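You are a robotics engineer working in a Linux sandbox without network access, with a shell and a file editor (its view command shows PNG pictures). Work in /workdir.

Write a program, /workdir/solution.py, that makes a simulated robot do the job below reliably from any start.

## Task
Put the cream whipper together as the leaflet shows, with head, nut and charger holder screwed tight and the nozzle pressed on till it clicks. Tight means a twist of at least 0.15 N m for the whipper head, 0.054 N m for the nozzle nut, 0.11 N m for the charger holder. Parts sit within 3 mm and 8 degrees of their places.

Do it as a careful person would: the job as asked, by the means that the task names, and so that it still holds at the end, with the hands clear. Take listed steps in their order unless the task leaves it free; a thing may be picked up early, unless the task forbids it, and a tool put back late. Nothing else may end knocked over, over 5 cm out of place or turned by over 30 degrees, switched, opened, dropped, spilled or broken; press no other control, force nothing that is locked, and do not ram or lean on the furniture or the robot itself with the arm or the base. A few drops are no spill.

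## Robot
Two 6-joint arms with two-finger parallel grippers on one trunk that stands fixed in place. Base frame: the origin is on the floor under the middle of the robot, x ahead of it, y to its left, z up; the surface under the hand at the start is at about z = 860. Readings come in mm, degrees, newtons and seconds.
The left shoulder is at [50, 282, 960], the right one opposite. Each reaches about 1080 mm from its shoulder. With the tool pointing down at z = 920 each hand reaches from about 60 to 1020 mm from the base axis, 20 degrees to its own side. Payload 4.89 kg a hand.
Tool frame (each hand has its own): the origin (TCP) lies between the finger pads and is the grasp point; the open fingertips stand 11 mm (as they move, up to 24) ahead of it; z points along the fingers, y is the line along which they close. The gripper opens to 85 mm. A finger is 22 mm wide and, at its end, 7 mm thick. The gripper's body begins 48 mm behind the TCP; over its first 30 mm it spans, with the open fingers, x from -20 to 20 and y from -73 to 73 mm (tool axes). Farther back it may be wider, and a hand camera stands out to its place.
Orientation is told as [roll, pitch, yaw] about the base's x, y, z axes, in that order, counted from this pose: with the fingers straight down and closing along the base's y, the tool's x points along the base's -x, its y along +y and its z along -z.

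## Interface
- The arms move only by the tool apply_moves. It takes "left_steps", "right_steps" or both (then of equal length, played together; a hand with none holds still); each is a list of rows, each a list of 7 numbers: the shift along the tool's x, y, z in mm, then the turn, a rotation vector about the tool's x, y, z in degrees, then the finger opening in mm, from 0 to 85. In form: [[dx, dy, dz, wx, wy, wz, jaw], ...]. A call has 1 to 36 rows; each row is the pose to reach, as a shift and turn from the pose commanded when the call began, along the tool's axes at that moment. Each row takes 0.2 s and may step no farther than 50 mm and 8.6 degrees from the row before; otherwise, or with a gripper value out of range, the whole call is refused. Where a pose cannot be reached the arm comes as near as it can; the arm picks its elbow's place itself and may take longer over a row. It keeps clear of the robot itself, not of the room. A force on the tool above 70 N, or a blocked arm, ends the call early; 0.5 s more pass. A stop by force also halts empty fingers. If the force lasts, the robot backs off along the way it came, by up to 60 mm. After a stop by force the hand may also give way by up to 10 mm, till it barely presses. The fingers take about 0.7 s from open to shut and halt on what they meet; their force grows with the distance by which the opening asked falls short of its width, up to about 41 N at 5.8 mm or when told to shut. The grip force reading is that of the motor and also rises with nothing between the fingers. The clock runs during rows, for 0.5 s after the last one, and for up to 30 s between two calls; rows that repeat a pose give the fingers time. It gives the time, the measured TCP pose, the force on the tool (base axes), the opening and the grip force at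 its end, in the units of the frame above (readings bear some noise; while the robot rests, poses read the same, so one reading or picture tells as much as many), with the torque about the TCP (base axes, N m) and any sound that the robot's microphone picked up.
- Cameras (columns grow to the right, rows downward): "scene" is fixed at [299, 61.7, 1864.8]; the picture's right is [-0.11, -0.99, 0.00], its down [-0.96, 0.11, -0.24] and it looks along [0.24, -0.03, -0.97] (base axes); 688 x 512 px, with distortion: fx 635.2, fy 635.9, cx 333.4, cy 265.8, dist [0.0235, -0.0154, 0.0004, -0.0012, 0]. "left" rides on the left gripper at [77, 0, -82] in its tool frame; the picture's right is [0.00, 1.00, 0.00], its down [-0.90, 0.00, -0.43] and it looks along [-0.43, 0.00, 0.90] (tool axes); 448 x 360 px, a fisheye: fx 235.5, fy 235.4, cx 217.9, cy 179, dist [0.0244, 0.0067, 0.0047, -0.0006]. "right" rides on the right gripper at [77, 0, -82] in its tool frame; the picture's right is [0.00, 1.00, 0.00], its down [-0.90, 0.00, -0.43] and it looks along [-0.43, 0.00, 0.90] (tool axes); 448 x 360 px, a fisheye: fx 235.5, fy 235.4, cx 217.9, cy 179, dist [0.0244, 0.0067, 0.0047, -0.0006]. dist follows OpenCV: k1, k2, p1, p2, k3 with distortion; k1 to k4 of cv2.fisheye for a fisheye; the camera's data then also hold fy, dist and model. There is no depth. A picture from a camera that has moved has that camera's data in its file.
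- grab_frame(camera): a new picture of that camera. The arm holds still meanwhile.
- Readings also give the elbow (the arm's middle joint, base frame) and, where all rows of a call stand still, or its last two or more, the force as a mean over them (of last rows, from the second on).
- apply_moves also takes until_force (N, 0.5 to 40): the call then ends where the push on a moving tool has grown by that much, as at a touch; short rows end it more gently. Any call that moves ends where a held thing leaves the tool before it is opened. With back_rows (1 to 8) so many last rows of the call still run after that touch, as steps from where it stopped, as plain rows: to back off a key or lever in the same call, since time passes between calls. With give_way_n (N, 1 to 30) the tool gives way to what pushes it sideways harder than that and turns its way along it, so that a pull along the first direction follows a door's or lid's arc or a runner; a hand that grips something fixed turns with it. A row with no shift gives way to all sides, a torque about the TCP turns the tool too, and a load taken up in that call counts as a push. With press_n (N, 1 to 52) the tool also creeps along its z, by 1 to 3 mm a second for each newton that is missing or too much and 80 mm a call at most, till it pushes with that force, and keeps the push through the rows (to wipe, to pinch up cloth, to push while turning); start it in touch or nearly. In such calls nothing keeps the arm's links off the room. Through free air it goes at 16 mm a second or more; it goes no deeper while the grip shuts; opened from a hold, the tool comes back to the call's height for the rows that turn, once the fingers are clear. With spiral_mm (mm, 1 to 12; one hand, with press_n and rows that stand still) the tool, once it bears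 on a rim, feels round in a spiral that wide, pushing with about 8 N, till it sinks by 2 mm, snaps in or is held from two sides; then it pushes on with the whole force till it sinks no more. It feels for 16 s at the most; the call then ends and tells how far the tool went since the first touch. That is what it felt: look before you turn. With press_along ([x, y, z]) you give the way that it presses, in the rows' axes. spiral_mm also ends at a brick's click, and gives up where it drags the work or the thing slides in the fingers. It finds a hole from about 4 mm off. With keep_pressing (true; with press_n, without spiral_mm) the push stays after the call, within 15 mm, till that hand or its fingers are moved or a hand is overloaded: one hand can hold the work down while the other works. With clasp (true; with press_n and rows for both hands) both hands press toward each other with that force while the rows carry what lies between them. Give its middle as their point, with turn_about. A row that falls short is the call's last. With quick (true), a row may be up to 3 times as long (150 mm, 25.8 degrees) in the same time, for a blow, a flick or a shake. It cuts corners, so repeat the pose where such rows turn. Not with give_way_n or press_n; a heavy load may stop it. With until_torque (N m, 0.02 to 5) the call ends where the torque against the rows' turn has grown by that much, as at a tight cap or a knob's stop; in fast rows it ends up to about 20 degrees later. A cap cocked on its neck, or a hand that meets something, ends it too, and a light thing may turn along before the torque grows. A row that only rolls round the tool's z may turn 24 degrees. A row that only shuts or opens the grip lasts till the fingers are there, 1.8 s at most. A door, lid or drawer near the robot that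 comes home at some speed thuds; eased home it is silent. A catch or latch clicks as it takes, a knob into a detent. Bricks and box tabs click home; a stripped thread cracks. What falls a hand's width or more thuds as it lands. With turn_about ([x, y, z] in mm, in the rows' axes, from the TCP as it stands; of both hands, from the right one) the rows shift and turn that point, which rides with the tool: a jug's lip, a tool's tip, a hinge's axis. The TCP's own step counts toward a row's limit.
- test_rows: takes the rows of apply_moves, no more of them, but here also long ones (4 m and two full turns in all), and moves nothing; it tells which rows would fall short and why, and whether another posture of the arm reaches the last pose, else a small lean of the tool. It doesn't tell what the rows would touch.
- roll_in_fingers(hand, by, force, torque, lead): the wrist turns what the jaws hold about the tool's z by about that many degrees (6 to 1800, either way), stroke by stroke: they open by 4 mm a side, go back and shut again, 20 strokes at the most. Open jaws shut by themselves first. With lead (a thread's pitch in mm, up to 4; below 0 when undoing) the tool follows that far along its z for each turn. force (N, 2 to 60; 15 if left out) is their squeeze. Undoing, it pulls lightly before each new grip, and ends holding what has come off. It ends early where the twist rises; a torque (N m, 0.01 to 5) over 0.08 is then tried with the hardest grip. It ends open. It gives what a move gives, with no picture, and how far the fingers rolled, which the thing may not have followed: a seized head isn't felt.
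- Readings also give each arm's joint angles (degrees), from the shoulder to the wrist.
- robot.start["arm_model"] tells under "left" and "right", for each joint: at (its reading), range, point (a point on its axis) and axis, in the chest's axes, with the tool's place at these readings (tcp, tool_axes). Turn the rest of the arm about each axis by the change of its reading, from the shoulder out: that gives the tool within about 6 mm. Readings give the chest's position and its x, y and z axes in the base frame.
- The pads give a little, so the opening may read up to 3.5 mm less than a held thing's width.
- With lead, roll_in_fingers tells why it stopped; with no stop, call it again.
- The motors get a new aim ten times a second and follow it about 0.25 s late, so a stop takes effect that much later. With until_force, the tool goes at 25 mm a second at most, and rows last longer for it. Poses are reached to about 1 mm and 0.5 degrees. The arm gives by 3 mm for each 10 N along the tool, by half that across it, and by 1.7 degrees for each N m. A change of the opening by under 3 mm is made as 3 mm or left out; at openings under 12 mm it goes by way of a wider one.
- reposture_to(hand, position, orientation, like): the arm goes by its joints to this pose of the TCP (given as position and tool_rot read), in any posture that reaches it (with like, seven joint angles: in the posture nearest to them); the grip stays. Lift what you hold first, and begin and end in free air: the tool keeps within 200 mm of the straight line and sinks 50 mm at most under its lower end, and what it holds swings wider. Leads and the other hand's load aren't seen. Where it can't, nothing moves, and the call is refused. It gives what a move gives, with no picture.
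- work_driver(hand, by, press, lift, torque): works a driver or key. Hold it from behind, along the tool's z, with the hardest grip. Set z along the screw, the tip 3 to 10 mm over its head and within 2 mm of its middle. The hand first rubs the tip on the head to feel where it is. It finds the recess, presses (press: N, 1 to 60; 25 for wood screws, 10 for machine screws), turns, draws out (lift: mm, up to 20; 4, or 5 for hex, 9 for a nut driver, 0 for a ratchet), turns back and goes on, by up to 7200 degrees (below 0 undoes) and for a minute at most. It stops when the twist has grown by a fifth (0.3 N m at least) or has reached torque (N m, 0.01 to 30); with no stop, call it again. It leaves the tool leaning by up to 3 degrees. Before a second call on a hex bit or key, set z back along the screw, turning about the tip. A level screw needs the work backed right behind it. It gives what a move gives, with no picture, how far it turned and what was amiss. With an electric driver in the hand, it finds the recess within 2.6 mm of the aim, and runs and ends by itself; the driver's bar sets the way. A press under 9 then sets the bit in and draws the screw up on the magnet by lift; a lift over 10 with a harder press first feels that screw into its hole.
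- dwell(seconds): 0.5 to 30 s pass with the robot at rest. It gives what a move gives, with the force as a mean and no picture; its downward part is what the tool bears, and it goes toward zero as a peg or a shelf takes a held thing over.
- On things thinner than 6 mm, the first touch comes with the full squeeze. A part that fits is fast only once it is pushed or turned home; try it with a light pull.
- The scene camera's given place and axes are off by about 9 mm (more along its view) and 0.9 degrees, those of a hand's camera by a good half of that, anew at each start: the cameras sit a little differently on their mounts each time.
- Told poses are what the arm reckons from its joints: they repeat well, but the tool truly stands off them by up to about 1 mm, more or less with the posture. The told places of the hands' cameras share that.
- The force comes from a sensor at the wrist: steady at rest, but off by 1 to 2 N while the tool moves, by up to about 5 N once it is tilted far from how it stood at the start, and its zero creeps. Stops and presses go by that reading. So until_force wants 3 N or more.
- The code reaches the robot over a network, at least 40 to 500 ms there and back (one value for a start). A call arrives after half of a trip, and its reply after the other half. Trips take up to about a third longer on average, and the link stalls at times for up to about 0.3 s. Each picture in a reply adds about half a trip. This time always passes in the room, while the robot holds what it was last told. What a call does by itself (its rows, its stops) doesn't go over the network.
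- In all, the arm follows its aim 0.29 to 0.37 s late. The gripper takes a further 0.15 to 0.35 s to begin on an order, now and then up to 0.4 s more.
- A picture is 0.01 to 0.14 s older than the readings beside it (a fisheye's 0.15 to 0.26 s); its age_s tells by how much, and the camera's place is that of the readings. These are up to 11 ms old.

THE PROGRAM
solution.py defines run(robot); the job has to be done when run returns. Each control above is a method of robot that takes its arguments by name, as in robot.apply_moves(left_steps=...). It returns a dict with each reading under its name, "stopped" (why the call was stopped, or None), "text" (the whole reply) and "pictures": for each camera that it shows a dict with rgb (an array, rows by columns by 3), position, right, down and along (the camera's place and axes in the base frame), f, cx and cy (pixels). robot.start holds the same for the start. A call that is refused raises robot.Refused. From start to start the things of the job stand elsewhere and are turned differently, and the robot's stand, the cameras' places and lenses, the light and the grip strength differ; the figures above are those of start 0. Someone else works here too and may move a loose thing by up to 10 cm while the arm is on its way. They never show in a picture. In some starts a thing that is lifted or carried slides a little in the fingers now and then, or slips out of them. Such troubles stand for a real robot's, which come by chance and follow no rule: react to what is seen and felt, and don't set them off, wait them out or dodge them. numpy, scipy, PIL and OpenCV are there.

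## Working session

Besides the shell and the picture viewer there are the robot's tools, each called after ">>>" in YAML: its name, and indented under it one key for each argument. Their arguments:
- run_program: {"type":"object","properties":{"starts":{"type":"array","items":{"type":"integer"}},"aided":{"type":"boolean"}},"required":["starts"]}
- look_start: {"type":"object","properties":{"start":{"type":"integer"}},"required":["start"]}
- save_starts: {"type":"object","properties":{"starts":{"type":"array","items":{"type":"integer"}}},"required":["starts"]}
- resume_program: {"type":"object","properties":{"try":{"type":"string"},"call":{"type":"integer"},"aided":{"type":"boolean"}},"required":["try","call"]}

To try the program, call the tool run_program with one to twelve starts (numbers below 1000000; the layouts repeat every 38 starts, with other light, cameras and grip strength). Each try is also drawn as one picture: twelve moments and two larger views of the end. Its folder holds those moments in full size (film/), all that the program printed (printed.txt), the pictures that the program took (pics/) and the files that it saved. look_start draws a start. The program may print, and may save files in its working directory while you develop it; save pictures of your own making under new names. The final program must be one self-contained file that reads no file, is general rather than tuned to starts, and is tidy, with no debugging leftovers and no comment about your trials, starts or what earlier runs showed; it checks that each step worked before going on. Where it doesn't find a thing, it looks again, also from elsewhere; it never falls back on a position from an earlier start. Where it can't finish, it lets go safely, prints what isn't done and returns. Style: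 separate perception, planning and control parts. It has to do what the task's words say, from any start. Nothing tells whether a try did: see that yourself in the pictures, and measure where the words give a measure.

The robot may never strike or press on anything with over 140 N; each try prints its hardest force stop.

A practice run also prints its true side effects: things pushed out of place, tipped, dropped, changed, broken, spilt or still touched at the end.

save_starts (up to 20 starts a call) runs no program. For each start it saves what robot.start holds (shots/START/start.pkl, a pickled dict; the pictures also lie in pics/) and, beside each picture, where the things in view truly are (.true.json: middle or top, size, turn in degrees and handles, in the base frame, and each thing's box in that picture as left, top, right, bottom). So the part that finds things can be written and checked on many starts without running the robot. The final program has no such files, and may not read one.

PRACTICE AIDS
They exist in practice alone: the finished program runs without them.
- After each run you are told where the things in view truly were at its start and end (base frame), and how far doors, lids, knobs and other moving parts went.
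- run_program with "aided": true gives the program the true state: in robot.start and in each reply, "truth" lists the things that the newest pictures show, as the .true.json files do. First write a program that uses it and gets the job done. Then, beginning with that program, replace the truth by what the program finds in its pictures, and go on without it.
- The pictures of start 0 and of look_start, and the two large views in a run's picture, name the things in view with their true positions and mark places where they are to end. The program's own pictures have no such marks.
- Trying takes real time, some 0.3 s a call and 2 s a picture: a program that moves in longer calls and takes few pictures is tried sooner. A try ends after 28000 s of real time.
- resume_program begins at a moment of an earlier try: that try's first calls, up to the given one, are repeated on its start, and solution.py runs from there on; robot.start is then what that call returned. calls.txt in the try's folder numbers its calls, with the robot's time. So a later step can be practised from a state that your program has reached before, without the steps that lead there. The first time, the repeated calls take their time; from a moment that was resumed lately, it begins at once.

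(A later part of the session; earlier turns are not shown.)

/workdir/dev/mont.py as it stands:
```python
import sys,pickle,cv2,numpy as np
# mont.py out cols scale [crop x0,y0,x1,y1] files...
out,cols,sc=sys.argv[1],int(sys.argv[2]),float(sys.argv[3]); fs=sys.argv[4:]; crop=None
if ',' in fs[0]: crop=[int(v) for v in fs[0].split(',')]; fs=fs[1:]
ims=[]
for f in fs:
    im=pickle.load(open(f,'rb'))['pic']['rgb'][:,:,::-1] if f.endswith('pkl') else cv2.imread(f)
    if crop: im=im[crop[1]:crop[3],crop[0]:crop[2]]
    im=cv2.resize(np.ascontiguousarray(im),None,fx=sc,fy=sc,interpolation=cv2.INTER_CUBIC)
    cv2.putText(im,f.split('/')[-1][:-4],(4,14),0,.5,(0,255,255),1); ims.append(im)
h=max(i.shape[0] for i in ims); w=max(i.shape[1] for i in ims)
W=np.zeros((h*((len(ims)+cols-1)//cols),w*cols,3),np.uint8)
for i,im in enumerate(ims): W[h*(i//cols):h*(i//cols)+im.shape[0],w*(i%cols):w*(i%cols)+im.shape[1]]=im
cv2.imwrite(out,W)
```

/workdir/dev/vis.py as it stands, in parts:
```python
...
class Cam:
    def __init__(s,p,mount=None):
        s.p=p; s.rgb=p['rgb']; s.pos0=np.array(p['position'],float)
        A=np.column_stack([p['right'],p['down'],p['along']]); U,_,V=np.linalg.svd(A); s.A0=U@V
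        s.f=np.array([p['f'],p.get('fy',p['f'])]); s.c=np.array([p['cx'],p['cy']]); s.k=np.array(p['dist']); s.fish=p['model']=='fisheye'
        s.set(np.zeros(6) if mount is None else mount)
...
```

View /workdir/dev/a.jpg

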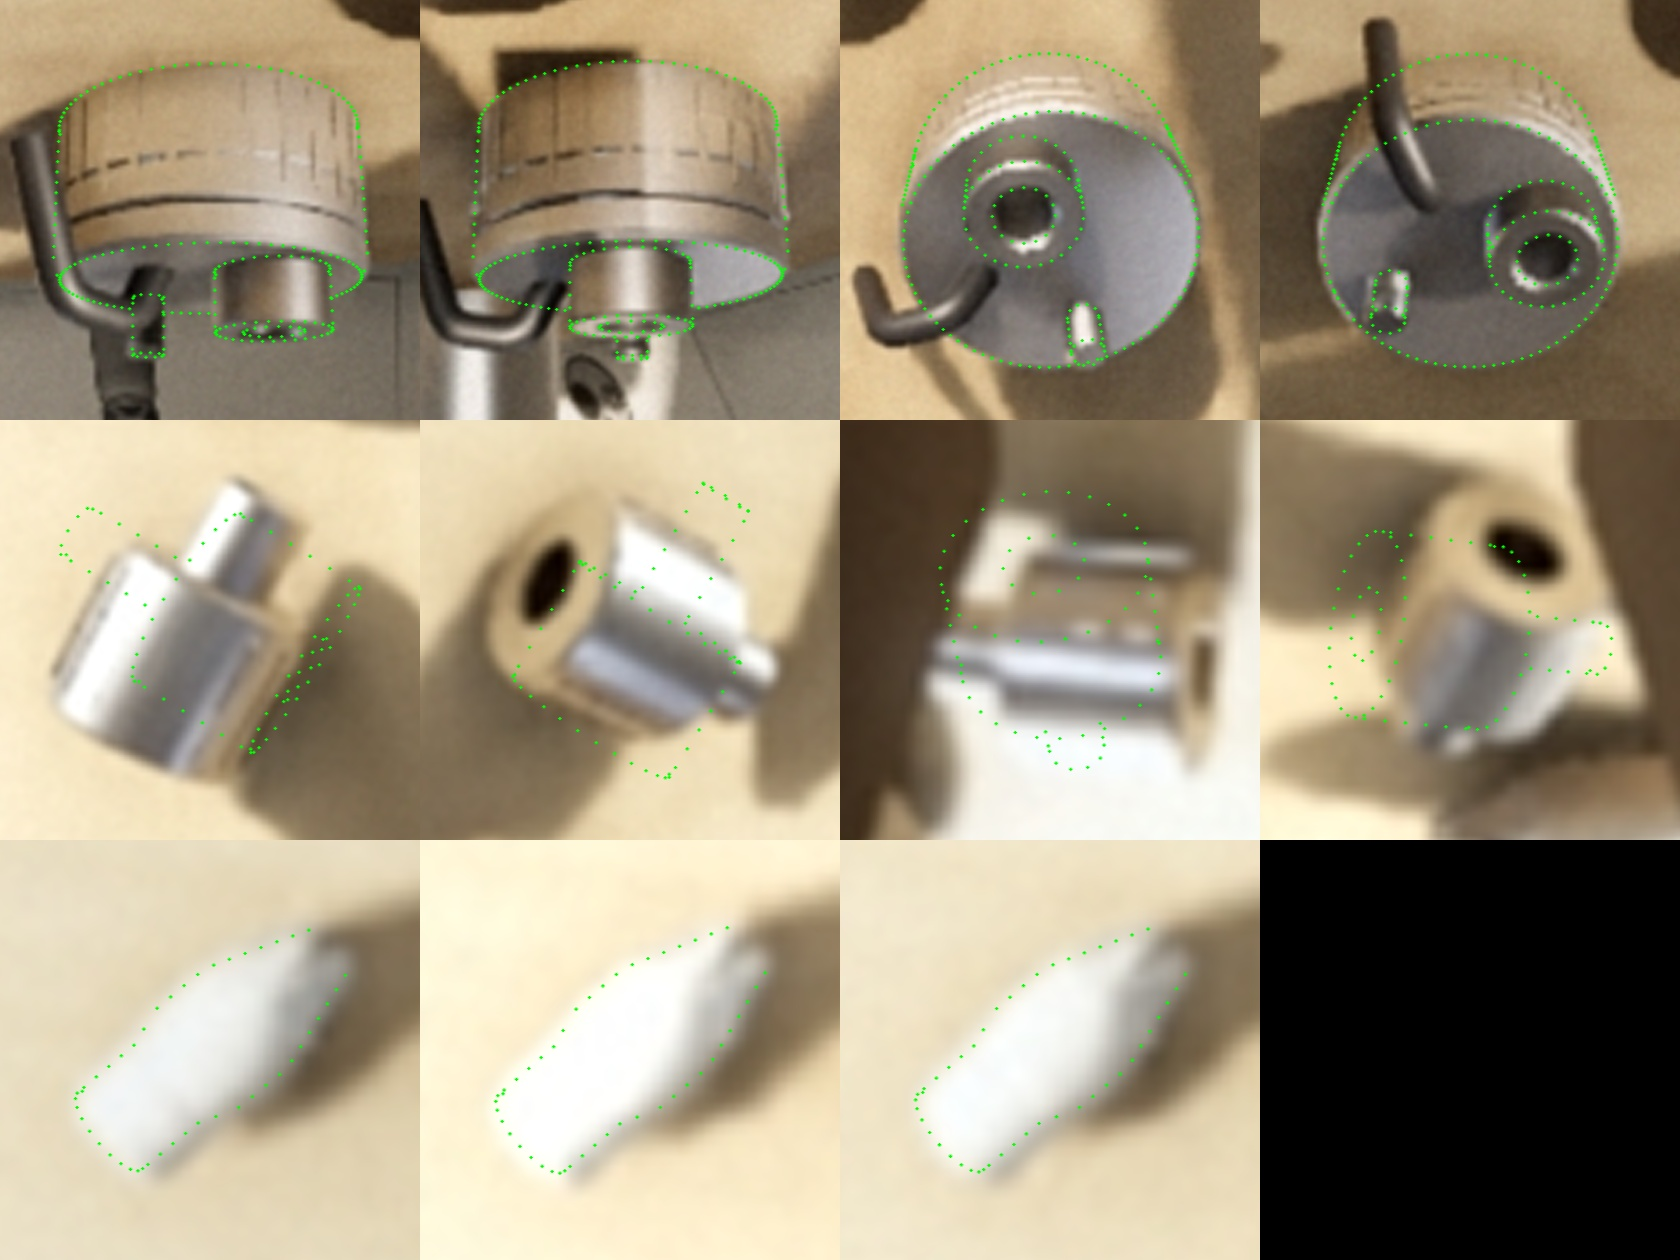

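View /workdir/dev/b.jpg

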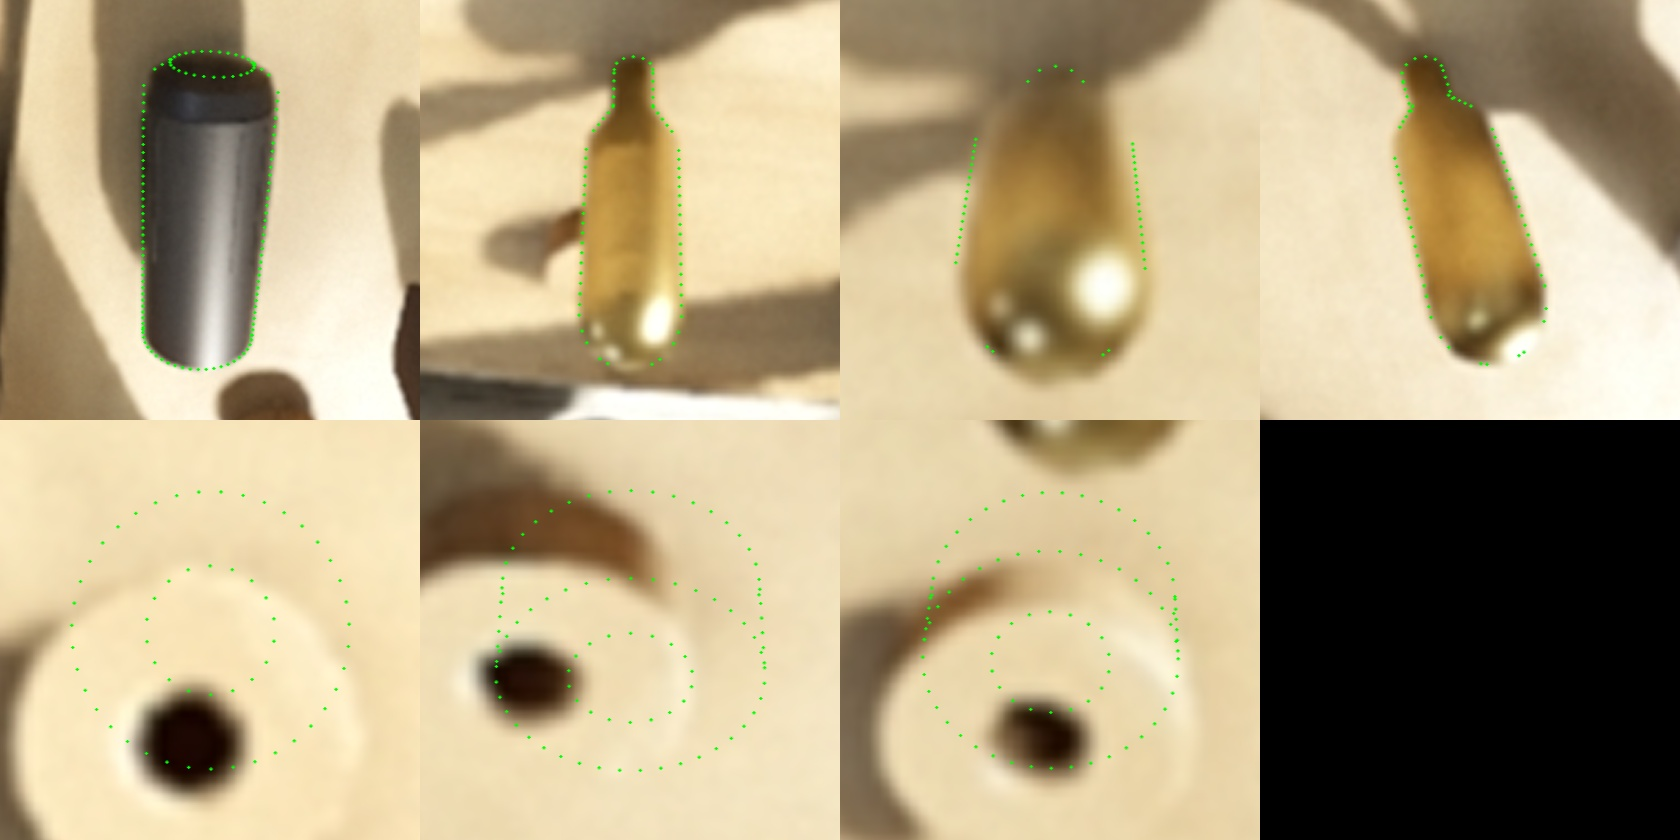

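```bash
cd /workdir
mkdir -p src && cat > src/a_shapes.py <<'E'
"""Puts the cream whipper together: tube, gasket, head, nut, nozzle, charger, holder.

Lengths are in mm, angles in degrees, forces in N, torques in N m.
"""
import cv2
import numpy as np
from scipy.spatial.transform import Rotation

# ======================================================================================
# Geometry
# ======================================================================================

X, Y, Z = np.eye(3)
TOOL_DOWN = np.diag([-1.0, 1.0, -1.0])


def unit(v):
    v = np.asarray(v, float)
    return v / (np.linalg.norm(v, axis=-1, keepdims=True) + 1e-12)


def turn(vector):
    """Rotation matrix of a rotation vector in degrees."""
    return cv2.Rodrigues(np.radians(np.asarray(vector, float)))[0]


def turn_vector(matrix):
    return Rotation.from_matrix(matrix).as_rotvec(degrees=True)


def heading(angle):
    return np.array([np.cos(np.radians(angle)), np.sin(np.radians(angle)), 0.0])


def bearing(v):
    return float(np.degrees(np.arctan2(v[1], v[0])))


def wrap(angle, period=360.0):
    return (angle + period / 2) % period - period / 2


def flat_distance(a, b):
    return float(np.hypot(a[0] - b[0], a[1] - b[1]))


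class Pose:
    """A rigid placement: position p and axes R (as columns)."""

    def __init__(self, p=(0, 0, 0), R=np.eye(3)):
        self.p, self.R = np.array(p, float), np.array(R, float)

    def __matmul__(self, other):
        return Pose(self.p + self.R @ other.p, self.R @ other.R)

    def inverse(self):
        return Pose(-self.R.T @ self.p, self.R.T)

    def to_world(self, points):
        return np.asarray(points, float) @ self.R.T + self.p

    def to_local(self, points):
        return (np.asarray(points, float) - self.p) @ self.R

    def shifted(self, step):
        return Pose(self.p + step, self.R)

    def at_height(self, z):
        return Pose([self.p[0], self.p[1], z], self.R)

    def turned(self, vector, pivot):
        R = turn(vector)
        return Pose(pivot + R @ (self.p - pivot), R @ self.R)

    @property
    def axis(self):
        return self.R[:, 2]

    @property
    def yaw(self):
        return bearing(self.R[:, 0])


def upright(p, yaw=0.0):
    return Pose(p, turn(Z * yaw))


def along(p, axis):
    """Pose at p whose z is the given axis."""
    z = unit(axis)
    y = unit(np.cross(z, Z if abs(z[2]) < 0.9 else X))
    return Pose(p, np.column_stack([np.cross(y, z), y, z]))


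def tool_pose(p, yaw=0.0, lean=0.0):
    """Fingers down, camera looking toward yaw; lean swings the fingers that way too."""
    return Pose(p, turn(Z * yaw) @ turn(-Y * lean) @ TOOL_DOWN)


# ======================================================================================
# The parts, as solids of revolution
# ======================================================================================

class Lathe:
    """Outline (radius, height[, shows as a line]) run anticlockwise, spun about its z."""

    CELL, SKIN = 0.2, 2

    def __init__(self, outline, material, place=Pose()):
        self.material, self.place = material, place
        self.corners = np.array([c[:2] for c in outline], float)
        self.lined = np.array([len(c) > 2 for c in outline])
        self.sides = np.roll(self.corners, -1, axis=0) - self.corners
        self.normals = unit(self.sides[:, ::-1] * [1, -1])
        self.radius, self.top = self.corners.max(axis=0)
        mask = np.zeros((int(self.top / self.CELL) + 4, int(self.radius / self.CELL) + 4), np.uint8)
        cv2.fillPoly(mask, [np.round(self.corners / self.CELL + [0, 1]).astype(np.int32)], 1)
        self.solid = cv2.erode(mask, np.ones((2 * self.SKIN + 1,) * 2, np.uint8)) > 0

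    def blocks(self, points, eye):
        """Which of the points this solid hides from the eye (all in its own frame)."""
        middle = Z * self.top / 2
        reach = np.hypot(self.radius, self.top / 2)
        way = unit(eye - points)
        nearest = ((middle - points) * way).sum(axis=1)
        miss = np.linalg.norm(points + way * nearest[:, None] - middle, axis=1)
        near = (miss < reach) & (nearest > -reach)
        hidden = np.zeros(len(points), bool)
        if near.any():
            steps = np.maximum(nearest[near] - reach, 0.7)[:, None] + reach * 2 * np.linspace(0, 1, 48) ** 1.6
            q = points[near, None] + way[near, None] * steps[..., None]
            row = np.clip(q[..., 2] / self.CELL + 1.5, 0, self.solid.shape[0] - 1).astype(int)
            col = np.minimum(np.hypot(q[..., 0], q[..., 1]) / self.CELL + 0.5, self.solid.shape[1] - 1)
            hidden[near] = self.solid[row, col.astype(int)].any(axis=1)
        return hidden

    def edges(self, eye, gap):
        """Points and tangents of the contour and of the lined rims, as seen from the eye."""
        points, tangents = [], []
        off, toward = np.hypot(eye[0], eye[1]) + 1e-6, np.arctan2(eye[1], eye[0])
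        for i, (r, z) in enumerate(self.corners):
            if r <= 0:
                continue
            count = max(10, int(2 * np.pi * r / gap))
            a = toward + (np.arange(count) + 0.5) * 2 * np.pi / count
            sight = np.column_stack([off * np.cos(a - toward) - r, np.full(count, eye[2] - z)])
            before, after = sight @ self.normals[i - 1] > 0, sight @ self.normals[i] > 0
            a = a[(before | after) if self.lined[i] else (before != after)]
            points.append(np.column_stack([r * np.cos(a), r * np.sin(a), np.full(len(a), z)]))
            tangents.append(np.column_stack([-np.sin(a), np.cos(a), 0 * a]))
            dr, dz = self.sides[i]
            cosine = (r + dr / dz * (eye[2] - z)) / off if dz > 0.9 else 1.0
            if abs(cosine) < 1:
                count = max(1, int(round(np.hypot(dr, dz) / gap)))
                share = (np.arange(count)[:, None] + 0.5) / count
                for a in toward + np.arccos(cosine) * np.array([1, -1]):
                    out = np.array([np.cos(a), np.sin(a), 0.0])
                    points.append(out * r + Z * z + share * (out * dr + Z * dz))
                    tangents.append(np.tile(unit(out * dr + Z * dz), (count, 1)))
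        return np.vstack(points), np.vstack(tangents)


class Shape:
    """A part: lathes in one frame, with its foot at the origin and z up as it is fitted."""

    def __init__(self, name, lathes):
        self.name, self.lathes = name, lathes
        self.radius, self.height = lathes[0].radius, lathes[0].top

    def hides(self, points, eye):
        hidden = np.zeros(len(points), bool)
        for lathe in self.lathes:
            hidden |= lathe.blocks(lathe.place.to_local(points), lathe.place.to_local(eye))
        return hidden

    def edges(self, eye, gap):
        found = [(lathe.place, *lathe.edges(lathe.place.to_local(eye), gap)) for lathe in self.lathes]
        points = np.vstack([place.to_world(p) for place, p, _ in found])
        tangents = np.vstack([t @ place.R.T for place, _, t in found])
        seen = ~self.hides(points, eye)
        return points[seen], tangents[seen]


def rod(start, end, radius, material):
    span = np.subtract(end, start)
    length = np.linalg.norm(span)
    return Lathe([(0, 0), (radius, 0), (radius, length), (0, length)], material, along(start, span))


LINE = True
HEAD_DECK = 30.0
INLET = np.array([14.3, 0.0, HEAD_DECK])
STEM = np.array([-16.5, 0.0, HEAD_DECK])
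LEVER = [(0, 9, 29), (0, 16, 41), (0, 33, 39), (0, 43, 15)]

BOTTLE = Shape("bottle", [Lathe(
    [(0, 0), (31, 0), (31, 107), (21, 120), (21.9, 122), (21.9, 135, LINE), (15.8, 135, LINE), (15.8, 3), (0, 3)],
    "steel")])
TUBE = Shape("tube", [Lathe(
    [(11.3, 0, LINE), (14.3, 0), (14.3, 42.5), (21.5, 42.5), (21.5, 43.7, LINE), (14, 43.7), (14, 52),
     (11.3, 52, LINE)], "white")])
GASKET = Shape("gasket", [Lathe([(16, 0), (21.8, 0), (21.8, 4), (16, 4)], "red")])
HEAD = Shape("head", [
    Lathe([(24, 0), (28.7, 0), (28.7, 22), (28, 23), (28, HEAD_DECK, LINE), (0, HEAD_DECK), (0, 22), (24, 22)],
          "steel"),
    Lathe([(5.2, 0), (10, 0), (10, 10.8, LINE), (5.2, 10.8, LINE)], "steel", Pose(INLET)),
    Lathe([(0, 0), (3.1, 0), (3.1, 11.5), (0, 11.5)], "steel", Pose(STEM)),
    *[rod(a, b, 2.9, "black") for a, b in zip(LEVER, LEVER[1:])]])
NUT = Shape("nut", [Lathe(
    [(3.6, 0, LINE), (9.2, 0, LINE), (9.2, 15, LINE), (4, 15), (4, 25), (0, 25), (0, 13), (3.6, 13)], "steel")])
NOZZLE = Shape("nozzle", [Lathe(
    [(4.2, 0, LINE), (7, 0), (7, 11), (8.1, 14), (8.1, 23.5), (3.3, 38), (0, 38), (0, 12), (4.2, 12)], "white")])
CHARGER = Shape("charger", [Lathe(
    [(0, 0), (3.9, 0), (3.9, 10.5), (8.7, 19.5), (8.7, 56.3), (7.5, 60.7), (4.4, 63.8), (0, 65)], "gold")])
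HOLDER = Shape("holder", [Lathe(
    [(11, 0, LINE), (14, 0), (14.3, 70), (10, 75), (0, 75), (0, 71), (11, 71)], "black")])


class Thing:
    """A part and where it is."""

    def __init__(self, shape, pose):
        self.shape, self.pose = shape, pose

    @property
    def middle(self):
        return self.pose.p + self.pose.axis * self.shape.height / 2

    @property
    def standing(self):
        return self.pose.axis[2] > 0.9

E
cat > src/b_view.py <<'E'

# ======================================================================================
# Perception
# ======================================================================================

def fingertip(opening):
    """How far the fingertips stand ahead of the TCP at this opening."""
    return 24.0 - 57.15 + np.sqrt(57.15 ** 2 - (opening / 2 - 6.0) ** 2)


class View:
    """One picture with its camera model; mount corrects the told place of the camera."""

    def __init__(self, picture, mount=np.zeros(6), tool=None, opening=85.0):
        self.rgb, self.tool, self.opening = picture["rgb"], tool, opening
        u, _, v = np.linalg.svd(np.column_stack([picture["right"], picture["down"], picture["along"]]))
        self.told = Pose(picture["position"], u @ v)
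        self.focal = np.array([picture["f"], picture.get("fy", picture["f"])])
        self.centre = np.array([picture["cx"], picture["cy"]])
        self.dist = np.array(picture.get("dist", np.zeros(5)), float)
        self.fisheye = picture.get("model") == "fisheye"
        self.size = np.array(self.rgb.shape[1::-1])
        self.set_mount(mount)
        red, green, blue = cv2.split(cv2.GaussianBlur(self.rgb.astype(np.float32), (0, 0), 0.6))
        self.tones = cv2.merge([(red + green + blue) / 3, 1.3 * (red - blue), 1.3 * (red - 2 * green + blue) / 2])

    def set_mount(self, mount):
        self.camera = self.told @ Pose(mount[:3], turn(mount[3:]))

    def project(self, points):
        q, k = self.camera.to_local(points), self.dist
        if self.fisheye:
            off = np.hypot(q[..., 0], q[..., 1]) + 1e-9
            a = np.arctan2(off, q[..., 2])
            bent = a * np.polyval([k[3], k[2], k[1], k[0], 1], a * a)
            return q[..., :2] * (bent / off)[..., None] * self.focal + self.centre
        x, y = q[..., 0] / q[..., 2], q[..., 1] / q[..., 2]
        r2 = x * x + y * y
        gain = np.polyval([k[4], k[1], k[0], 1], r2)
        return np.stack([x * gain + 2 * k[2] * x * y + k[3] * (r2 + 2 * x * x),
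                         y * gain + 2 * k[3] * x * y + k[2] * (r2 + 2 * y * y)], axis=-1) * self.focal + self.centre

    def pixel_size(self, point):
        return float(np.linalg.norm(point - self.camera.p) / self.focal[0])

    def in_picture(self, pixels):
        return np.all((pixels > 4) & (pixels < self.size - 5), axis=-1)

    def behind_hand(self, points):
        """Which points the camera's own gripper hides."""
        hidden = np.zeros(len(points), bool)
        if self.tool is None:
            return hidden
        half, tip = self.opening / 2, fingertip(self.opening)
        boxes = [((-21, -75, -90), (21, 75, -46))]
        for side in (1, -1):
            for depth, inner, outer, front, back in ((12, half - 1, half + 9, tip + 1, tip - 45),
                                                     (20, min(half, 12) - 1, half + 32, tip - 37, -60)):
                low, high = sorted((side * inner, side * outer))
                boxes.append(((-depth, low, back), (depth, high, front)))
        eye = self.tool.to_local(self.camera.p)
        way = self.tool.to_local(points) - eye + 1e-9
        for low, high in boxes:
            a, b = (low - eye) / way, (high - eye) / way
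            enter, leave = np.minimum(a, b).max(axis=1), np.maximum(a, b).min(axis=1)
            hidden |= (enter < leave) & (enter < 1) & (leave > 0)
        return hidden

    def outline(self, thing, others=(), gap=2.5):
        """Visible edge points of a thing: base frame, pixels, and normals in the picture."""
        pose = thing.pose
        points, tangents = thing.shape.edges(pose.to_local(self.camera.p), gap * self.pixel_size(thing.middle))
        points, tangents = pose.to_world(points), tangents @ pose.R.T
        pixels = self.project(points)
        seen = self.in_picture(pixels) & ~self.behind_hand(points)
        for other in others:
            seen &= ~other.shape.hides(other.pose.to_local(points), other.pose.to_local(self.camera.p))
        points, pixels = points[seen], pixels[seen]
        way = unit(self.project(points + 0.1 * tangents[seen]) - pixels)
        return points, pixels, way[:, ::-1] * [-1, 1]

    def nearest_edges(self, pixels, normals, span):
        """Distance along each normal to the best edge within the span, and its strength (0 to 1)."""
        offsets = np.arange(-span - 0.75, span + 0.76, 0.25)
        line = pixels[:, None] + normals[:, None] * offsets[None, :, None]
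        sideways = (normals[:, ::-1] * [-1, 1])[:, None]
        tones = sum(cv2.remap(self.tones, (line + k * sideways).astype(np.float32), None, cv2.INTER_CUBIC,
                              borderMode=cv2.BORDER_REPLICATE) for k in (-1, 0, 1)) / 3
        slope = np.linalg.norm(tones[:, 4:] - tones[:, :-4], axis=2)
        left, middle, right, offsets = slope[:, :-2], slope[:, 1:-1], slope[:, 2:], offsets[3:-3]
        merit = np.minimum(middle, 25) * np.exp(-0.7 * (offsets / span) ** 2) * (middle >= left) * (middle > right)
        best = np.arange(len(pixels)), merit.argmax(axis=1)
        fine = (left[best] - right[best]) / np.minimum(left[best] - 2 * middle[best] + right[best], -1e-6) / 8
        strength = np.clip((middle[best] - 2.5) / 12, 0, 1) * (merit[best] > 0)
        return (offsets[best[1]] + np.clip(fine, -0.2, 0.2)), strength


def slide(direction, doubt):
    """A freedom of a fit: a shift along a direction, with the doubt about its first guess."""
    return np.concatenate([direction, np.zeros(3)]), doubt


def swing(axis, doubt):
    return np.concatenate([np.zeros(3), axis]), doubt


MOUNT_DOUBT = np.array([5.0, 5.0, 7.0, 0.5, 0.5, 0.5])


def refine(views, thing, freedoms, others=(), spans=(4, 3, 2, 1.5, 1.5), mount=None):
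    """Draws a thing's outline onto the edges in the views; with a mount, fits that as well.

    Returns the thing, the share of its outline that lies on edges in each view, and the mount.
    """
    twists = np.array([twist for twist, _ in freedoms])
    doubts = np.array([doubt for _, doubt in freedoms], float)
    count, values = len(twists), np.zeros(len(twists))
    if mount is not None:
        doubts, values = np.concatenate([doubts, MOUNT_DOUBT]), np.concatenate([values, mount])
    stiffness = np.diag(1.0 / doubts ** 2)

    def placed(x):
        move = x[:count] @ twists
        return thing.pose.turned(move[3:], thing.middle).shifted(move[:3])

    def aim(view, x):
        if mount is not None:
            view.set_mount(x[count:])

    for span in spans:
        normal_matrix, gradient, shares = stiffness.copy(), -stiffness @ values, []
        pose = placed(values)
        for view in views:
            aim(view, values)
            points, pixels, normals = view.outline(Thing(thing.shape, pose), others)
            if len(points) < 6:
                shares.append(0.0)
                continue
            offsets, strength = view.nearest_edges(pixels, normals, span)
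            shares.append(float(np.mean(strength * np.exp(-0.5 * (offsets / 0.7) ** 2))))
            weights, local, columns = strength / (1 + (offsets / (0.3 * span)) ** 2), pose.to_local(points), []
            for nudge in 0.01 * np.eye(len(values)):
                aim(view, values + nudge)
                moved = view.project(placed(values + nudge).to_world(local))
                columns.append(((moved - pixels) * normals).sum(axis=1) / 0.01)
            jacobian = np.column_stack(columns)
            normal_matrix += jacobian.T @ (jacobian * weights[:, None])
            gradient += jacobian.T @ (weights * offsets)
        values = values + np.linalg.solve(normal_matrix, gradient)
    for view in views:
        aim(view, values)
    return Thing(thing.shape, placed(values)), np.array(shares), values[count:]

E
cat > src/d_kin.py <<'E'

# ======================================================================================
# Planning
# ======================================================================================

class Kinematics:
    """An arm's chain of joints, to tell what it can reach and how its wrist has to wind."""

    JOINTS = [0, 1, 3, 4, 5, 6]
    MARGIN = np.array([5, 5, 14, 5, 5, 6])

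    def __init__(self, model, chest):
        self.rest = np.array(model["at"], float)[self.JOINTS]
        self.limits = np.array(model["range"], float)[self.JOINTS]
        self.points = chest.to_world(np.array(model["point"], float)[self.JOINTS])
        self.axes = unit(np.array(model["axis"], float)[self.JOINTS]) @ chest.R.T
        self.tool = chest @ Pose(model["tcp"], Rotation.from_matrix(np.transpose(model["tool_axes"])).as_matrix())

    def forward(self, angles):
        """The tool's pose, and a point on each joint's axis with that axis."""
        R, p, points, axes = np.eye(3), np.zeros(3), [], []
        for point, axis, angle in zip(self.points, self.axes, angles - self.rest):
            points.append(p + R @ point)
            axes.append(R @ axis)
            R = R @ turn(axis * angle)
            p = points[-1] - R @ point
        return Pose(p, R) @ self.tool, np.array(points), np.array(axes)

    def solve(self, goal):
        """Joint angles for a tool pose in the working posture, or None."""
        angles = self.rest.copy()
        angles[0] += self.axes[0, 2] * wrap(bearing(goal.p - self.points[0]) - bearing(self.tool.p - self.points[0]))
        tool, _, axes = self.forward(angles)
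        angles[5] += np.sign(axes[5] @ tool.axis) * turn_vector(tool.R.T @ goal.R)[2]
        for _ in range(25):
            tool, points, axes = self.forward(angles)
            error = np.concatenate([(goal.p - tool.p) / 300, cv2.Rodrigues(goal.R @ tool.R.T)[0].ravel()])
            if np.linalg.norm(error) < 1e-4:
                angles[5] = wrap(angles[5])
                inside = (angles > self.limits[:, 0] + self.MARGIN) & (angles < self.limits[:, 1] - self.MARGIN)
                return angles if inside.all() and 20 < angles[4] < 160 else None
            jacobian = np.vstack([np.cross(axes, tool.p - points).T / 300, axes.T])
            step = np.linalg.solve(jacobian.T @ jacobian + 1e-4 * np.eye(6), jacobian.T @ error)
            angles = angles + np.degrees(step * min(1.0, 0.5 / np.abs(step).max()))
        return None

    def path(self, start, angles, goal, stride, twist):
        """Tool poses on the straight line to the goal, turned the way the joints can follow."""
        target = self.solve(goal)
        if target is None:
            return None
        slack = turn_vector(self.forward(angles)[0].R.T @ start.R)
        shares = np.linspace(0, 1, 13)
        turns = Rotation.from_matrix([self.forward(angles + s * (target - angles))[0].R for s in shares])
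        fastest = np.degrees((turns[:-1].inv() * turns[1:]).magnitude()).max() * 12 + np.linalg.norm(slack)
        count = int(max(1, np.ceil(np.linalg.norm(goal.p - start.p) / stride), np.ceil(fastest / twist)))
        return [Pose(start.p + s * (goal.p - start.p),
                     self.forward(angles + s * (target - angles))[0].R @ turn((1 - s) * slack))
                for s in np.arange(1, count) / count] + [goal]

E
cat > src/f_arm.py <<'E'

# ======================================================================================
# Control
# ======================================================================================

class Setback(Exception):
    """A step did not work out; it may be tried again."""


class Link:
    """The robot and its newest readings."""

    def __init__(self, robot):
        self.robot, self.readings = robot, dict(robot.start)

    def call(self, control, **arguments):
        try:
            reply = getattr(self.robot, control)(**arguments)
        except self.robot.Refused as refusal:
            raise Setback(f"{control} was refused: {refusal}") from refusal
        self.readings.update(reply)
        return reply


class Arm:
    """Moves, grips and takes pictures with one arm."""

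    MAX_ROWS = 36

    def __init__(self, link, name):
        self.link, self.name = link, name
        chest = Pose(link.readings["chest position"], np.transpose(link.readings["chest axes"]))
        self.kinematics = Kinematics(link.readings["arm_model"][name], chest)
        self.jaw = 85.0
        self.mount = np.zeros(6)

    def reading(self, what):
        return np.array(self.link.readings[f"{self.name}_{what}"], float)

    @property
    def pose(self):
        return Pose(self.reading("position"),
                    Rotation.from_euler("xyz", self.reading("tool_rot"), degrees=True).as_matrix() @ TOOL_DOWN)

    @property
    def angles(self):
        return self.reading("joint angles")[Kinematics.JOINTS]

    @property
    def opening(self):
        return float(self.reading("grip_width"))

    def reaches(self, pose):
        return self.kinematics.solve(pose) is not None

    def send(self, rows, **options):
        """Plays rows of shift and turn along the tool's axes; returns why they stopped, or None."""
        steps = [[*map(float, row), float(self.jaw)] for row in rows]
        return self.link.call("apply_moves", **{f"{self.name}_steps": steps}, **options)["stopped"]

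    def follow(self, poses, rest=2, **options):
        while poses:
            here, count = self.pose.inverse(), self.MAX_ROWS - rest
            rows = [np.concatenate([step.p, turn_vector(step.R)]) for step in (here @ pose for pose in poses[:count])]
            stopped = self.send(rows + rows[-1:] * rest, **options)
            if stopped:
                return stopped
            poses = poses[count:]
        return None

    def move(self, goal, stride=40.0, twist=8.0, exact=False):
        """Goes straight to a pose through free air."""
        poses = self.kinematics.path(self.pose, self.angles, goal, stride, twist)
        if poses is None:
            raise Setback(f"the {self.name} arm can't reach there")
        stopped = self.follow(poses)
        for _ in range(3):
            miss = self.pose.inverse() @ goal
            off, askew = np.linalg.norm(miss.p), np.linalg.norm(turn_vector(miss.R))
            if stopped or off > 10 or askew > 5:
                raise Setback(f"the {self.name} arm was held up: {stopped}")
            if off < (0.25 if exact else 2.0) and askew < (0.3 if exact else 1.5):
                break
            stopped = self.follow([goal])

    def set_jaw(self, opening):
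        self.jaw = float(np.clip(opening, 0, 85))
        self.send([np.zeros(6)] * 3)
        return self.opening

    def feel(self, step, force=3.0, pace=1.0):
        """Creeps by a step in the base frame; True if it ended at a touch."""
        count = max(1, int(np.ceil(np.linalg.norm(step) / pace)))
        start = self.pose
        return bool(self.follow([start.shifted(step * k / count) for k in range(1, count + 1)], until_force=force))

    def view(self):
        picture = self.link.call("grab_frame", camera=self.name)["pictures"][self.name]
        return View(picture, self.mount, self.pose, self.opening)

E
cat > dev/build.py <<'E'
import sys,glob
src=''.join(open(f).read() for f in sorted(glob.glob('/workdir/src/*.py')))
open('/workdir/dev/core.py','w').write(src)
for f in sys.argv[1:]: src+='\n'+open('/workdir/dev/'+f).read()
open('/workdir/solution.py','w').write(src.rstrip('\n')+'\n')
E
cat > dev/dbg.py <<'E'
import pickle
np.set_printoptions(precision=2,suppress=True,linewidth=200)
NAMES={'bottle':'whipper bottle','tube':'measuring tube','gasket':'head gasket','head':'whipper head','nut':'nozzle nut','nozzle':'piping nozzle','charger':'gas charger','holder':'charger holder'}
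def show(a,tag=''):
    l=a.link.readings; h=a.name
    print(f"{tag:10s} t{l['clock']}",l[h+'_position'],l[h+'_tool_rot'],'F',l[h+'_ft_force'],'T',l[h+'_ft_torque'],'w',l[h+'_grip_width'],l[h+'_grasp_force'],'|',l['stopped'] or '',*[x for x in l['text'].split('\n') if not x.startswith(('left','right','chest','clock'))])
def tr(link,name):
    for t in link.readings.get('truth') or []:
        if t['name']==NAMES[name]: return t
def ptruth(link,*names):
    for n in names:
        t=tr(link,n); print('   truth',n,t and (t['centre'],t['yaw'],t['tilt'],t['foot_top_z']))
def overlay(view,things,others=(),S=400,half=None,c=None):
    uv=[view.outline(t,[o for o in list(things)+list(others) if o is not t])[1] for t in things]; uv=np.vstack(uv+[np.zeros((0,2))])
    if len(uv)==0: uv=np.array([[0,0],view.size])
    c=(uv.min(0)+uv.max(0))/2 if c is None else np.array(c); half=half or (uv.max(0)-uv.min(0)).max()/2*1.3+6
    sc=S/2/half; M=np.array([[sc,0,S/2-c[0]*sc],[0,sc,S/2-c[1]*sc]])
    im=cv2.warpAffine(np.ascontiguousarray(view.rgb[:,:,::-1]),M,(S,S),flags=cv2.INTER_CUBIC)
    for q in uv: cv2.circle(im,tuple(int(v*16) for v in (q-c)*sc+S/2),16,(0,255,0),-1,cv2.LINE_AA,4)
    return im
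def mont(ims,cols,out):
    ims=list(ims)+[ims[0]*0]*(-len(ims)%cols); cv2.imwrite(out,np.vstack([np.hstack(ims[i:i+cols]) for i in range(0,len(ims),cols)]))
E
cat > dev/e1.py <<'E'
MOUNTS={'left':np.array([.79,-1.07,-9.1,-.41,.59,.31]),'right':np.array([2.35,-2.95,-3.55,.17,-.28,-.17])}
def over(a,goal,z=1090):
    if a.pose.p[2]<z-1: a.move(a.pose.at_height(z))
    a.move(goal.at_height(max(z,goal.p[2]))); a.move(goal,exact=True)
def look(a,thing,top,yaws=(-45,45),others=(),fr=None,tag=None,base=None):
    vs=[]; b=bearing(thing.pose.p-a.kinematics.points[0]) if base is None else base
    for i,y in enumerate(yaws):
        g=tool_pose([*thing.middle[:2],top+35],b+y)
        over(a,g) if i==0 else a.move(g)
        vs.append(a.view())
    t,s,_=refine(vs,thing,fr or [slide(X,5),slide(Y,5),slide(Z,.5)],others)
    print('look',thing.shape.name,t.pose.p,round(t.pose.yaw,1),s); mont([overlay(v,[t],others) for v in vs],len(vs),f'{tag or thing.shape.name}.jpg')
    return t
def snap(a,name):
    cv2.imwrite(name+'.jpg',cv2.resize(a.view().rgb[110:330,110:330,::-1],None,fx=2,fy=2,interpolation=cv2.INTER_CUBIC))
def setup(robot):
    link=Link(robot); L,R=Arm(link,'left'),Arm(link,'right')
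    for a in (L,R): a.mount=MOUNTS[a.name]; a.jaw=a.opening if a.opening<84 else 85
    return link,L,R
def park(a):
    s=1 if a.name=='left' else -1
    a.move(a.pose.at_height(max(1150,a.pose.p[2]))); a.move(tool_pose([420,s*480,1180],0))
E
cat > dev/x.py <<'E'
def run(robot):
    link,L,R=setup(robot); park(L)
    over(R,tool_pose([540,-330,910])); 
    for w in (85,58,44,28,18,0):
        R.set_jaw(w); R.move(tool_pose([540,-330,872+fingertip(w)+3]),exact=True); show(R,f'w{w}')
        R.feel(-Z*8,3,.5); show(R,'touch'); link.call('dwell',seconds=.5); show(R,'dwell'); print(R.pose.p[2]-872-fingertip(w))
        R.move(tool_pose([540,-330,905]))
    R.set_jaw(85)
    b=look(R,Thing(BOTTLE,upright([648,-42,872])),1007)
    t=look(R,Thing(TUBE,upright([496,-57,872])),924)
    R.set_jaw(45); g=tool_pose(t.pose.p+Z*(45+fingertip(28)),30); R.move(g,exact=True); show(R,'at')
    R.set_jaw(22); show(R,'grip'); snap(R,'tube_grip')
    hold=t.pose.inverse()@g
    over(R,upright(b.pose.p+Z*139)@hold,1100); show(R,'above'); snap(R,'tube_above')
    R.feel(-Z*42,3,2); show(R,'in'); R.feel(-Z*10,3,.5); show(R,'seat')
    R.set_jaw(45); R.move(R.pose.shifted(Z*30)); snap(R,'tube_in'); ptruth(link,'tube','bottle'); park(R)
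    t=look(L,Thing(TUBE,upright(b.pose.p+Z*92.5)),1017,others=[b],tag='tube2')
    k=look(L,Thing(GASKET,upright([586,216,890])),894)
    L.set_jaw(56); g=tool_pose(k.pose.p+Z*(.3+fingertip(42)),0); L.move(g,exact=True); show(L,'at')
    L.set_jaw(41); show(L,'grip'); snap(L,'gasket_grip')
    hold=k.pose.inverse()@g
    over(L,upright(t.pose.p+Z*56)@hold,1070); show(L,'above'); snap(L,'gasket_above')
    L.feel(-Z*14,3,.7); show(L,'seat'); L.set_jaw(56); L.move(L.pose.shifted(Z*30)); snap(L,'gasket_on'); ptruth(link,'gasket','tube','bottle')
    L.set_jaw(85)
    h=look(L,Thing(HEAD,upright([642.6,121.8,872],113)),916,fr=[slide(X,5),slide(Y,5),slide(Z,.5),swing(Z,5)])
    g=tool_pose(h.pose.p+Z*(8+fingertip(58)),h.pose.yaw-90); L.move(g.shifted(Z*40)); L.move(g,exact=True); L.set_jaw(0); show(L,'grip'); snap(L,'head_grip')
    L.move(L.pose.at_height(1070)); show(L,'lifted')
    over(L,tool_pose(t.pose.p+Z*(56+8+fingertip(58)),h.pose.yaw-90),1070); show(L,'above'); snap(L,'head_above')
    L.feel(-Z*35,3,1); show(L,'seat'); snap(L,'head_on'); ptruth(link,'head','gasket','tube','bottle')
E
python3 dev/build.py dbg.py e1.py x.py && python3 -c "import solution"
```

```text
(no output)
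```

>>> run_program:
  starts: [0]
  aided: true

```text
start 0: the program ran to its end; ended at 249 s after 153 calls; force stops 0; side effects: cw head is still touched; picture: runs/006_start0/film.png
truly, at the start (base frame, mm): whipper bottle middle [648.0, -42.0, 939.0], turned -42.0 degrees; measuring tube middle [496.0, -57.0, 898.0], turned -6.0 degrees; head gasket middle [586.0, 216.0, 892.0], turned -101.0 degrees; gas charger middle [545.0, -138.0, 904.0], turned -82.0 degrees; whipper head middle [635.0, 119.0, 894.0], turned 113.0 degrees; nozzle nut middle [454.0, -238.0, 881.0], turned 27.0 degrees; piping nozzle middle [469.0, -198.0, 880.0], turned 129.0 degrees; charger holder middle [636.0, -244.0, 886.0], turned -3.0 degrees; walnut middle [716.0, -358.0, 879.0], turned 132.0 degrees; walnut middle [712.0, -397.0, 880.0], turned 86.0 degrees; dairy board middle [594.0, -9.0, 875.0], turned -101.0 degrees; walnut middle [707.0, -436.0, 880.0], turned 101.0 degrees; walnut middle [767.0, -363.0, 880.0], turned 111.0 degrees
truly, at the end (base frame, mm): whipper bottle middle [647.0, -39.0, 940.0], turned -43.0 degrees; head gasket middle [586.0, 217.0, 892.0], turned -102.0 degrees; gas charger middle [545.0, -138.0, 904.0], turned -82.0 degrees; whipper head middle [640.0, -44.0, 1028.0], turned 113.0 degrees; nozzle nut middle [452.0, -235.0, 881.0], turned 118.0 degrees; piping nozzle middle [468.0, -199.0, 880.0], turned -138.0 degrees; charger holder middle [641.0, -244.0, 886.0], turned 1.0 degrees; dairy board middle [594.0, -9.0, 875.0], turned -101.0 degrees; leaflet middle [834.0, -70.0, 993.0], turned -101.0 degrees; juice glass middle [835.0, 205.0, 903.0], turned 79.0 degrees; walnut middle [716.0, -358.0, 879.0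], turned 132.0 degrees; walnut middle [767.0, -363.0, 880.0], turned 111.0 degrees; walnut middle [712.0, -397.0, 880.0], turned 86.0 degrees; walnut middle [802.0, -369.0, 879.0], turned 104.0 degrees; orange half middle [949.0, 188.0, 892.0], turned 79.0 degrees; walnut middle [747.0, -404.0, 879.0], turned 122.0 degrees
along as the tool got stopped in row 12 (right hand): the force on the tool changed by as much as was asked; the commanded pose now lies on the row's line, as far along as the tool got
   truth tube ([648.0, -41.0, 991.0], -6.0, 0, [965.0, 1017.0])
   truth bottle ([648.0, -42.0, 939.0], -42.0, 0, [872.0, 1007.0])
look tube [647.63 -41.16 964.87] 0.0 [0.68 0.67]
look gasket [586.02 216.2  890.02] 0.0 [0.95 0.87]
at         t187.9 [585.9, 216.6, 912.5] [-0.1, 0.1, 0.1] F [-0.7, -1.0, -0.1] T [0.15, -0.09, -0.01] w 56.4 0.1 | 
grip       t190.0 [585.8, 216.6, 911.7] [-0.1, 0.1, 0.1] F [-0.1, -0.9, 0.1] T [0.11, -0.02, -0.01] w 41.6 1.4 | 
above      t200.2 [648.2, -40.8, 1043.3] [0.1, -0.1, 0.1] F [-0.4, -0.5, -0.5] T [0.06, -0.04, -0.01] w 41.2 0.1 | 
seat       t205.6 [648.3, -40.8, 1030.5] [0.1, -0.1, 0.1] F [0.0, -0.7, 0.7] T [0.08, 0.0, -0.02] w 41.2 0.2 | stopped in row 22 (left hand): the force on the tool changed by as much as was asked; the commanded pose now lies on the row's line, as far along as the tool got stopped in row 22 (left hand): the force on the tool changed by as much as was asked; the commanded pose now lies on the row's line, as far along as the tool got
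   truth gasket ([586.0, 217.0, 892.0], -102.0, 0, [890.0, 894.0])
   truth tube ([648.0, -41.0, 991.0], -6.0, 0, [965.0, 1017.0])
   truth bottle ([648.0, -42.0, 939.0], -42.0, 0, [872.0, 1007.0])
look head [642.69 121.72 871.78] 113.0 [0.53 0.59]
grip       t234.7 [642.8, 122.1, 898.5] [-0.1, 0.3, 23.3] F [-0.2, -0.3, -0.4] T [0.07, 0.0, -0.01] w 58.0 40.5 | 
lifted     t237.1 [642.5, 122.2, 1070.0] [0.0, 0.2, 23.3] F [-0.4, -0.9, -1.7] T [0.12, -0.04, -0.02] w 58.0 40.3 | 
above      t244.7 [647.6, -40.7, 1048.2] [-0.1, -0.3, 23.3] F [0.2, -0.4, -1.3] T [0.05, 0.02, -0.01] w 58.0 40.2 | 
seat       t249.1 [647.7, -41.0, 1033.4] [-0.1, -0.3, 23.3] F [-0.5, -0.5, 0.8] T [0.02, -0.02, -0.03] w 58.0 41.0 | stopped in row 18 (left hand): the force on the tool changed by as much as was asked; the commanded pose now lies on the row's line, as far along as the tool got stopped in row 18 (left hand): the force on the tool changed by as much as was asked; the commanded pose now lies on the row's line, as far along as the tool got
   truth head ([640.0, -44.0, 1029.0], 113.0, 1, [1006.0, 1051.0])
   truth gasket ([586.0, 217.0, 892.0], -102.0, 0, [890.0, 894.0])
   truth tube ([648.0, -41.0, 991.0], -6.0, 0, [965.0, 1017.0])
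   truth bottle ([648.0, -42.0, 939.0], -42.0, 0, [872.0, 1007.0])
```

```bash
cd /workdir; sed -i "s/l\['stopped'\] or '',\*\[x for x in l\['text'\].split('\\\\n') if not x.startswith(('left','right','chest','clock'))\])/(l['stopped'] or '')[:38],*[x[:150] for x in l['text'].split('\\\\n') if not x.startswith(('left','right','chest','clock','stopped'))])/" dev/dbg.py; grep -n "stopped" dev/dbg.py | cut -c1-50; R=runs/006_start0; cut -c1-150 $R/printed.txt | head -36; python3 dev/mont.py dev/a.jpg 5 .8 $R/tube_grip.jpg $R/tube_above.jpg $R/tube_in.jpg $R/gasket_grip.jpg $R/gasket_above.jpg $R/gasket_on.jpg $R/head_grip.jpg $R/head_above.jpg $R/head_on.jpg
```

```text
6:    print(f"{tag:10s} t{l['clock']}",l[h+'_posit
w85        t19.2 [539.4, -329.9, 885.8] [0.0, 0.0, 0.0] F [-0.8, 0.3, 0.1] T [-0.05, -0.1, 0.0] w 85.1 0.1 | 
touch      t21.6 [539.8, -329.7, 882.6] [0.0, 0.0, 0.0] F [-1.1, 0.6, 1.2] T [-0.09, -0.13, -0.01] w 85.1 0.1 | stopped in row 9 (right hand): the for
dwell      t22.7 [539.8, -329.7, 882.6] [0.0, 0.0, 0.0] F [-1.0, 0.4, 1.2] T [-0.05, -0.13, -0.01] w 85.1 0.0 | 
-0.22581721810293232
w58        t31.3 [540.0, -329.8, 894.6] [0.0, 0.0, 0.0] F [-0.7, 0.1, -0.2] T [-0.02, -0.09, 0.01] w 58.4 0.1 | 
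touch      t33.6 [539.8, -329.8, 891.3] [0.0, 0.0, 0.0] F [-0.7, 0.0, 0.6] T [0.02, -0.05, 0.01] w 58.4 0.1 | stopped in row 9 (right hand): the force
dwell      t34.7 [539.8, -329.8, 891.3] [0.0, 0.0, 0.0] F [-0.7, 0.2, 0.7] T [-0.01, -0.04, 0.0] w 58.4 0.1 | 
0.13248381278020815
w44        t43.4 [540.3, -329.3, 896.6] [0.0, 0.0, 0.0] F [-1.0, 0.8, -0.5] T [-0.12, -0.14, 0.0] w 44.4 0.1 | 
touch      t45.8 [540.2, -329.4, 893.6] [0.0, 0.0, 0.0] F [-0.9, 0.5, 0.0] T [-0.07, -0.13, 0.0] w 44.4 0.1 | stopped in row 9 (right hand): the force
dwell      t47.0 [540.2, -329.4, 893.7] [0.0, 0.0, 0.0] F [-0.7, 0.3, -0.4] T [-0.04, -0.09, 0.0] w 44.4 0.1 | 
-0.014583293778827056
w28        t55.6 [539.9, -330.0, 897.9] [0.0, 0.0, 0.0] F [-0.6, 0.3, 0.0] T [-0.04, -0.07, -0.01] w 28.3 0.0 | 
touch      t57.9 [540.1, -330.3, 895.2] [0.0, 0.0, 0.0] F [-0.3, 0.9, 0.3] T [-0.13, -0.02, 0.01] w 28.3 0.1 | stopped in row 9 (right hand): the forc
dwell      t59.0 [540.1, -330.3, 895.2] [0.0, 0.0, 0.0] F [-0.1, 0.8, 0.2] T [-0.12, -0.01, 0.01] w 28.3 0.0 | 
-0.23729981188353833
w18        t63.3 [539.9, -330.1, 898.9] [0.0, 0.0, 0.0] F [-0.5, 0.4, 0.0] T [-0.06, -0.07, 0.01] w 18.4 0.1 | 
touch      t66.1 [539.7, -329.9, 895.9] [0.0, 0.0, 0.0] F [0.0, 1.0, 0.5] T [-0.13, -0.01, 0.01] w 18.4 0.0 | stopped in row 11 (right hand): the forc
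dwell      t67.2 [539.7, -329.9, 895.9] [0.0, 0.0, 0.0] F [-0.3, 1.2, -0.2] T [-0.16, -0.03, 0.0] w 18.4 0.1 | 
-0.021205524327264413
w0         t75.8 [539.9, -329.8, 898.2] [0.0, 0.0, 0.0] F [-0.3, 0.0, 0.7] T [0.0, -0.05, -0.01] w 0.0 30.5 | 
touch      t78.7 [540.0, -330.1, 895.7] [0.0, 0.0, 0.0] F [-0.5, 0.3, 0.8] T [-0.03, -0.09, 0.0] w 0.0 31.0 | stopped in row 11 (right hand): the forc
dwell      t79.8 [540.0, -330.1, 895.7] [0.0, 0.0, 0.0] F [-0.6, 0.1, 0.6] T [-0.01, -0.09, 0.01] w 0.0 30.4 | 
0.015833339442771432
look bottle [647.89 -41.69 872.15] 0.0 [0.68 0.64]
look tube [495.32 -56.43 871.93] 0.0 [0.66 0.64]
at         t121.8 [495.2, -56.6, 940.6] [-0.1, 0.1, 29.8] F [-0.8, 0.5, -0.4] T [-0.07, -0.11, -0.01] w 45.3 0.0 | 
grip       t124.4 [495.3, -56.6, 940.7] [0.4, -0.2, 29.8] F [-1.1, -0.1, -0.4] T [-0.01, -0.14, 0.0] w 28.3 38.8 | 
above      t134.0 [647.8, -41.1, 1079.2] [-0.3, -0.1, 30.1] F [-0.6, 0.2, 0.3] T [-0.02, -0.08, -0.01] w 28.3 39.4 | 
in         t139.6 [647.6, -41.3, 1037.5] [-0.3, -0.1, 30.1] F [-0.3, 0.7, 0.3] T [-0.09, -0.04, 0.02] w 28.3 39.6 | 
seat       t142.7 [647.5, -41.3, 1034.1] [-0.3, -0.1, 30.1] F [-0.3, 0.7, 0.5] T [-0.09, -0.05, 0.0] w 28.3 39.7 | stopped in row 12 (right hand): the
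   truth tube ([648.0, -41.0, 991.0], -6.0, 0, [965.0, 1017.0])
   truth bottle ([648.0, -42.0, 939.0], -42.0, 0, [872.0, 1007.0])
look tube [647.63 -41.16 964.87] 0.0 [0.68 0.67]
look gasket [586.02 216.2  890.02] 0.0 [0.95 0.87]
at         t187.9 [585.9, 216.6, 912.5] [-0.1, 0.1, 0.1] F [-0.7, -1.0, -0.1] T [0.15, -0.09, -0.01] w 56.4 0.1 | 
```

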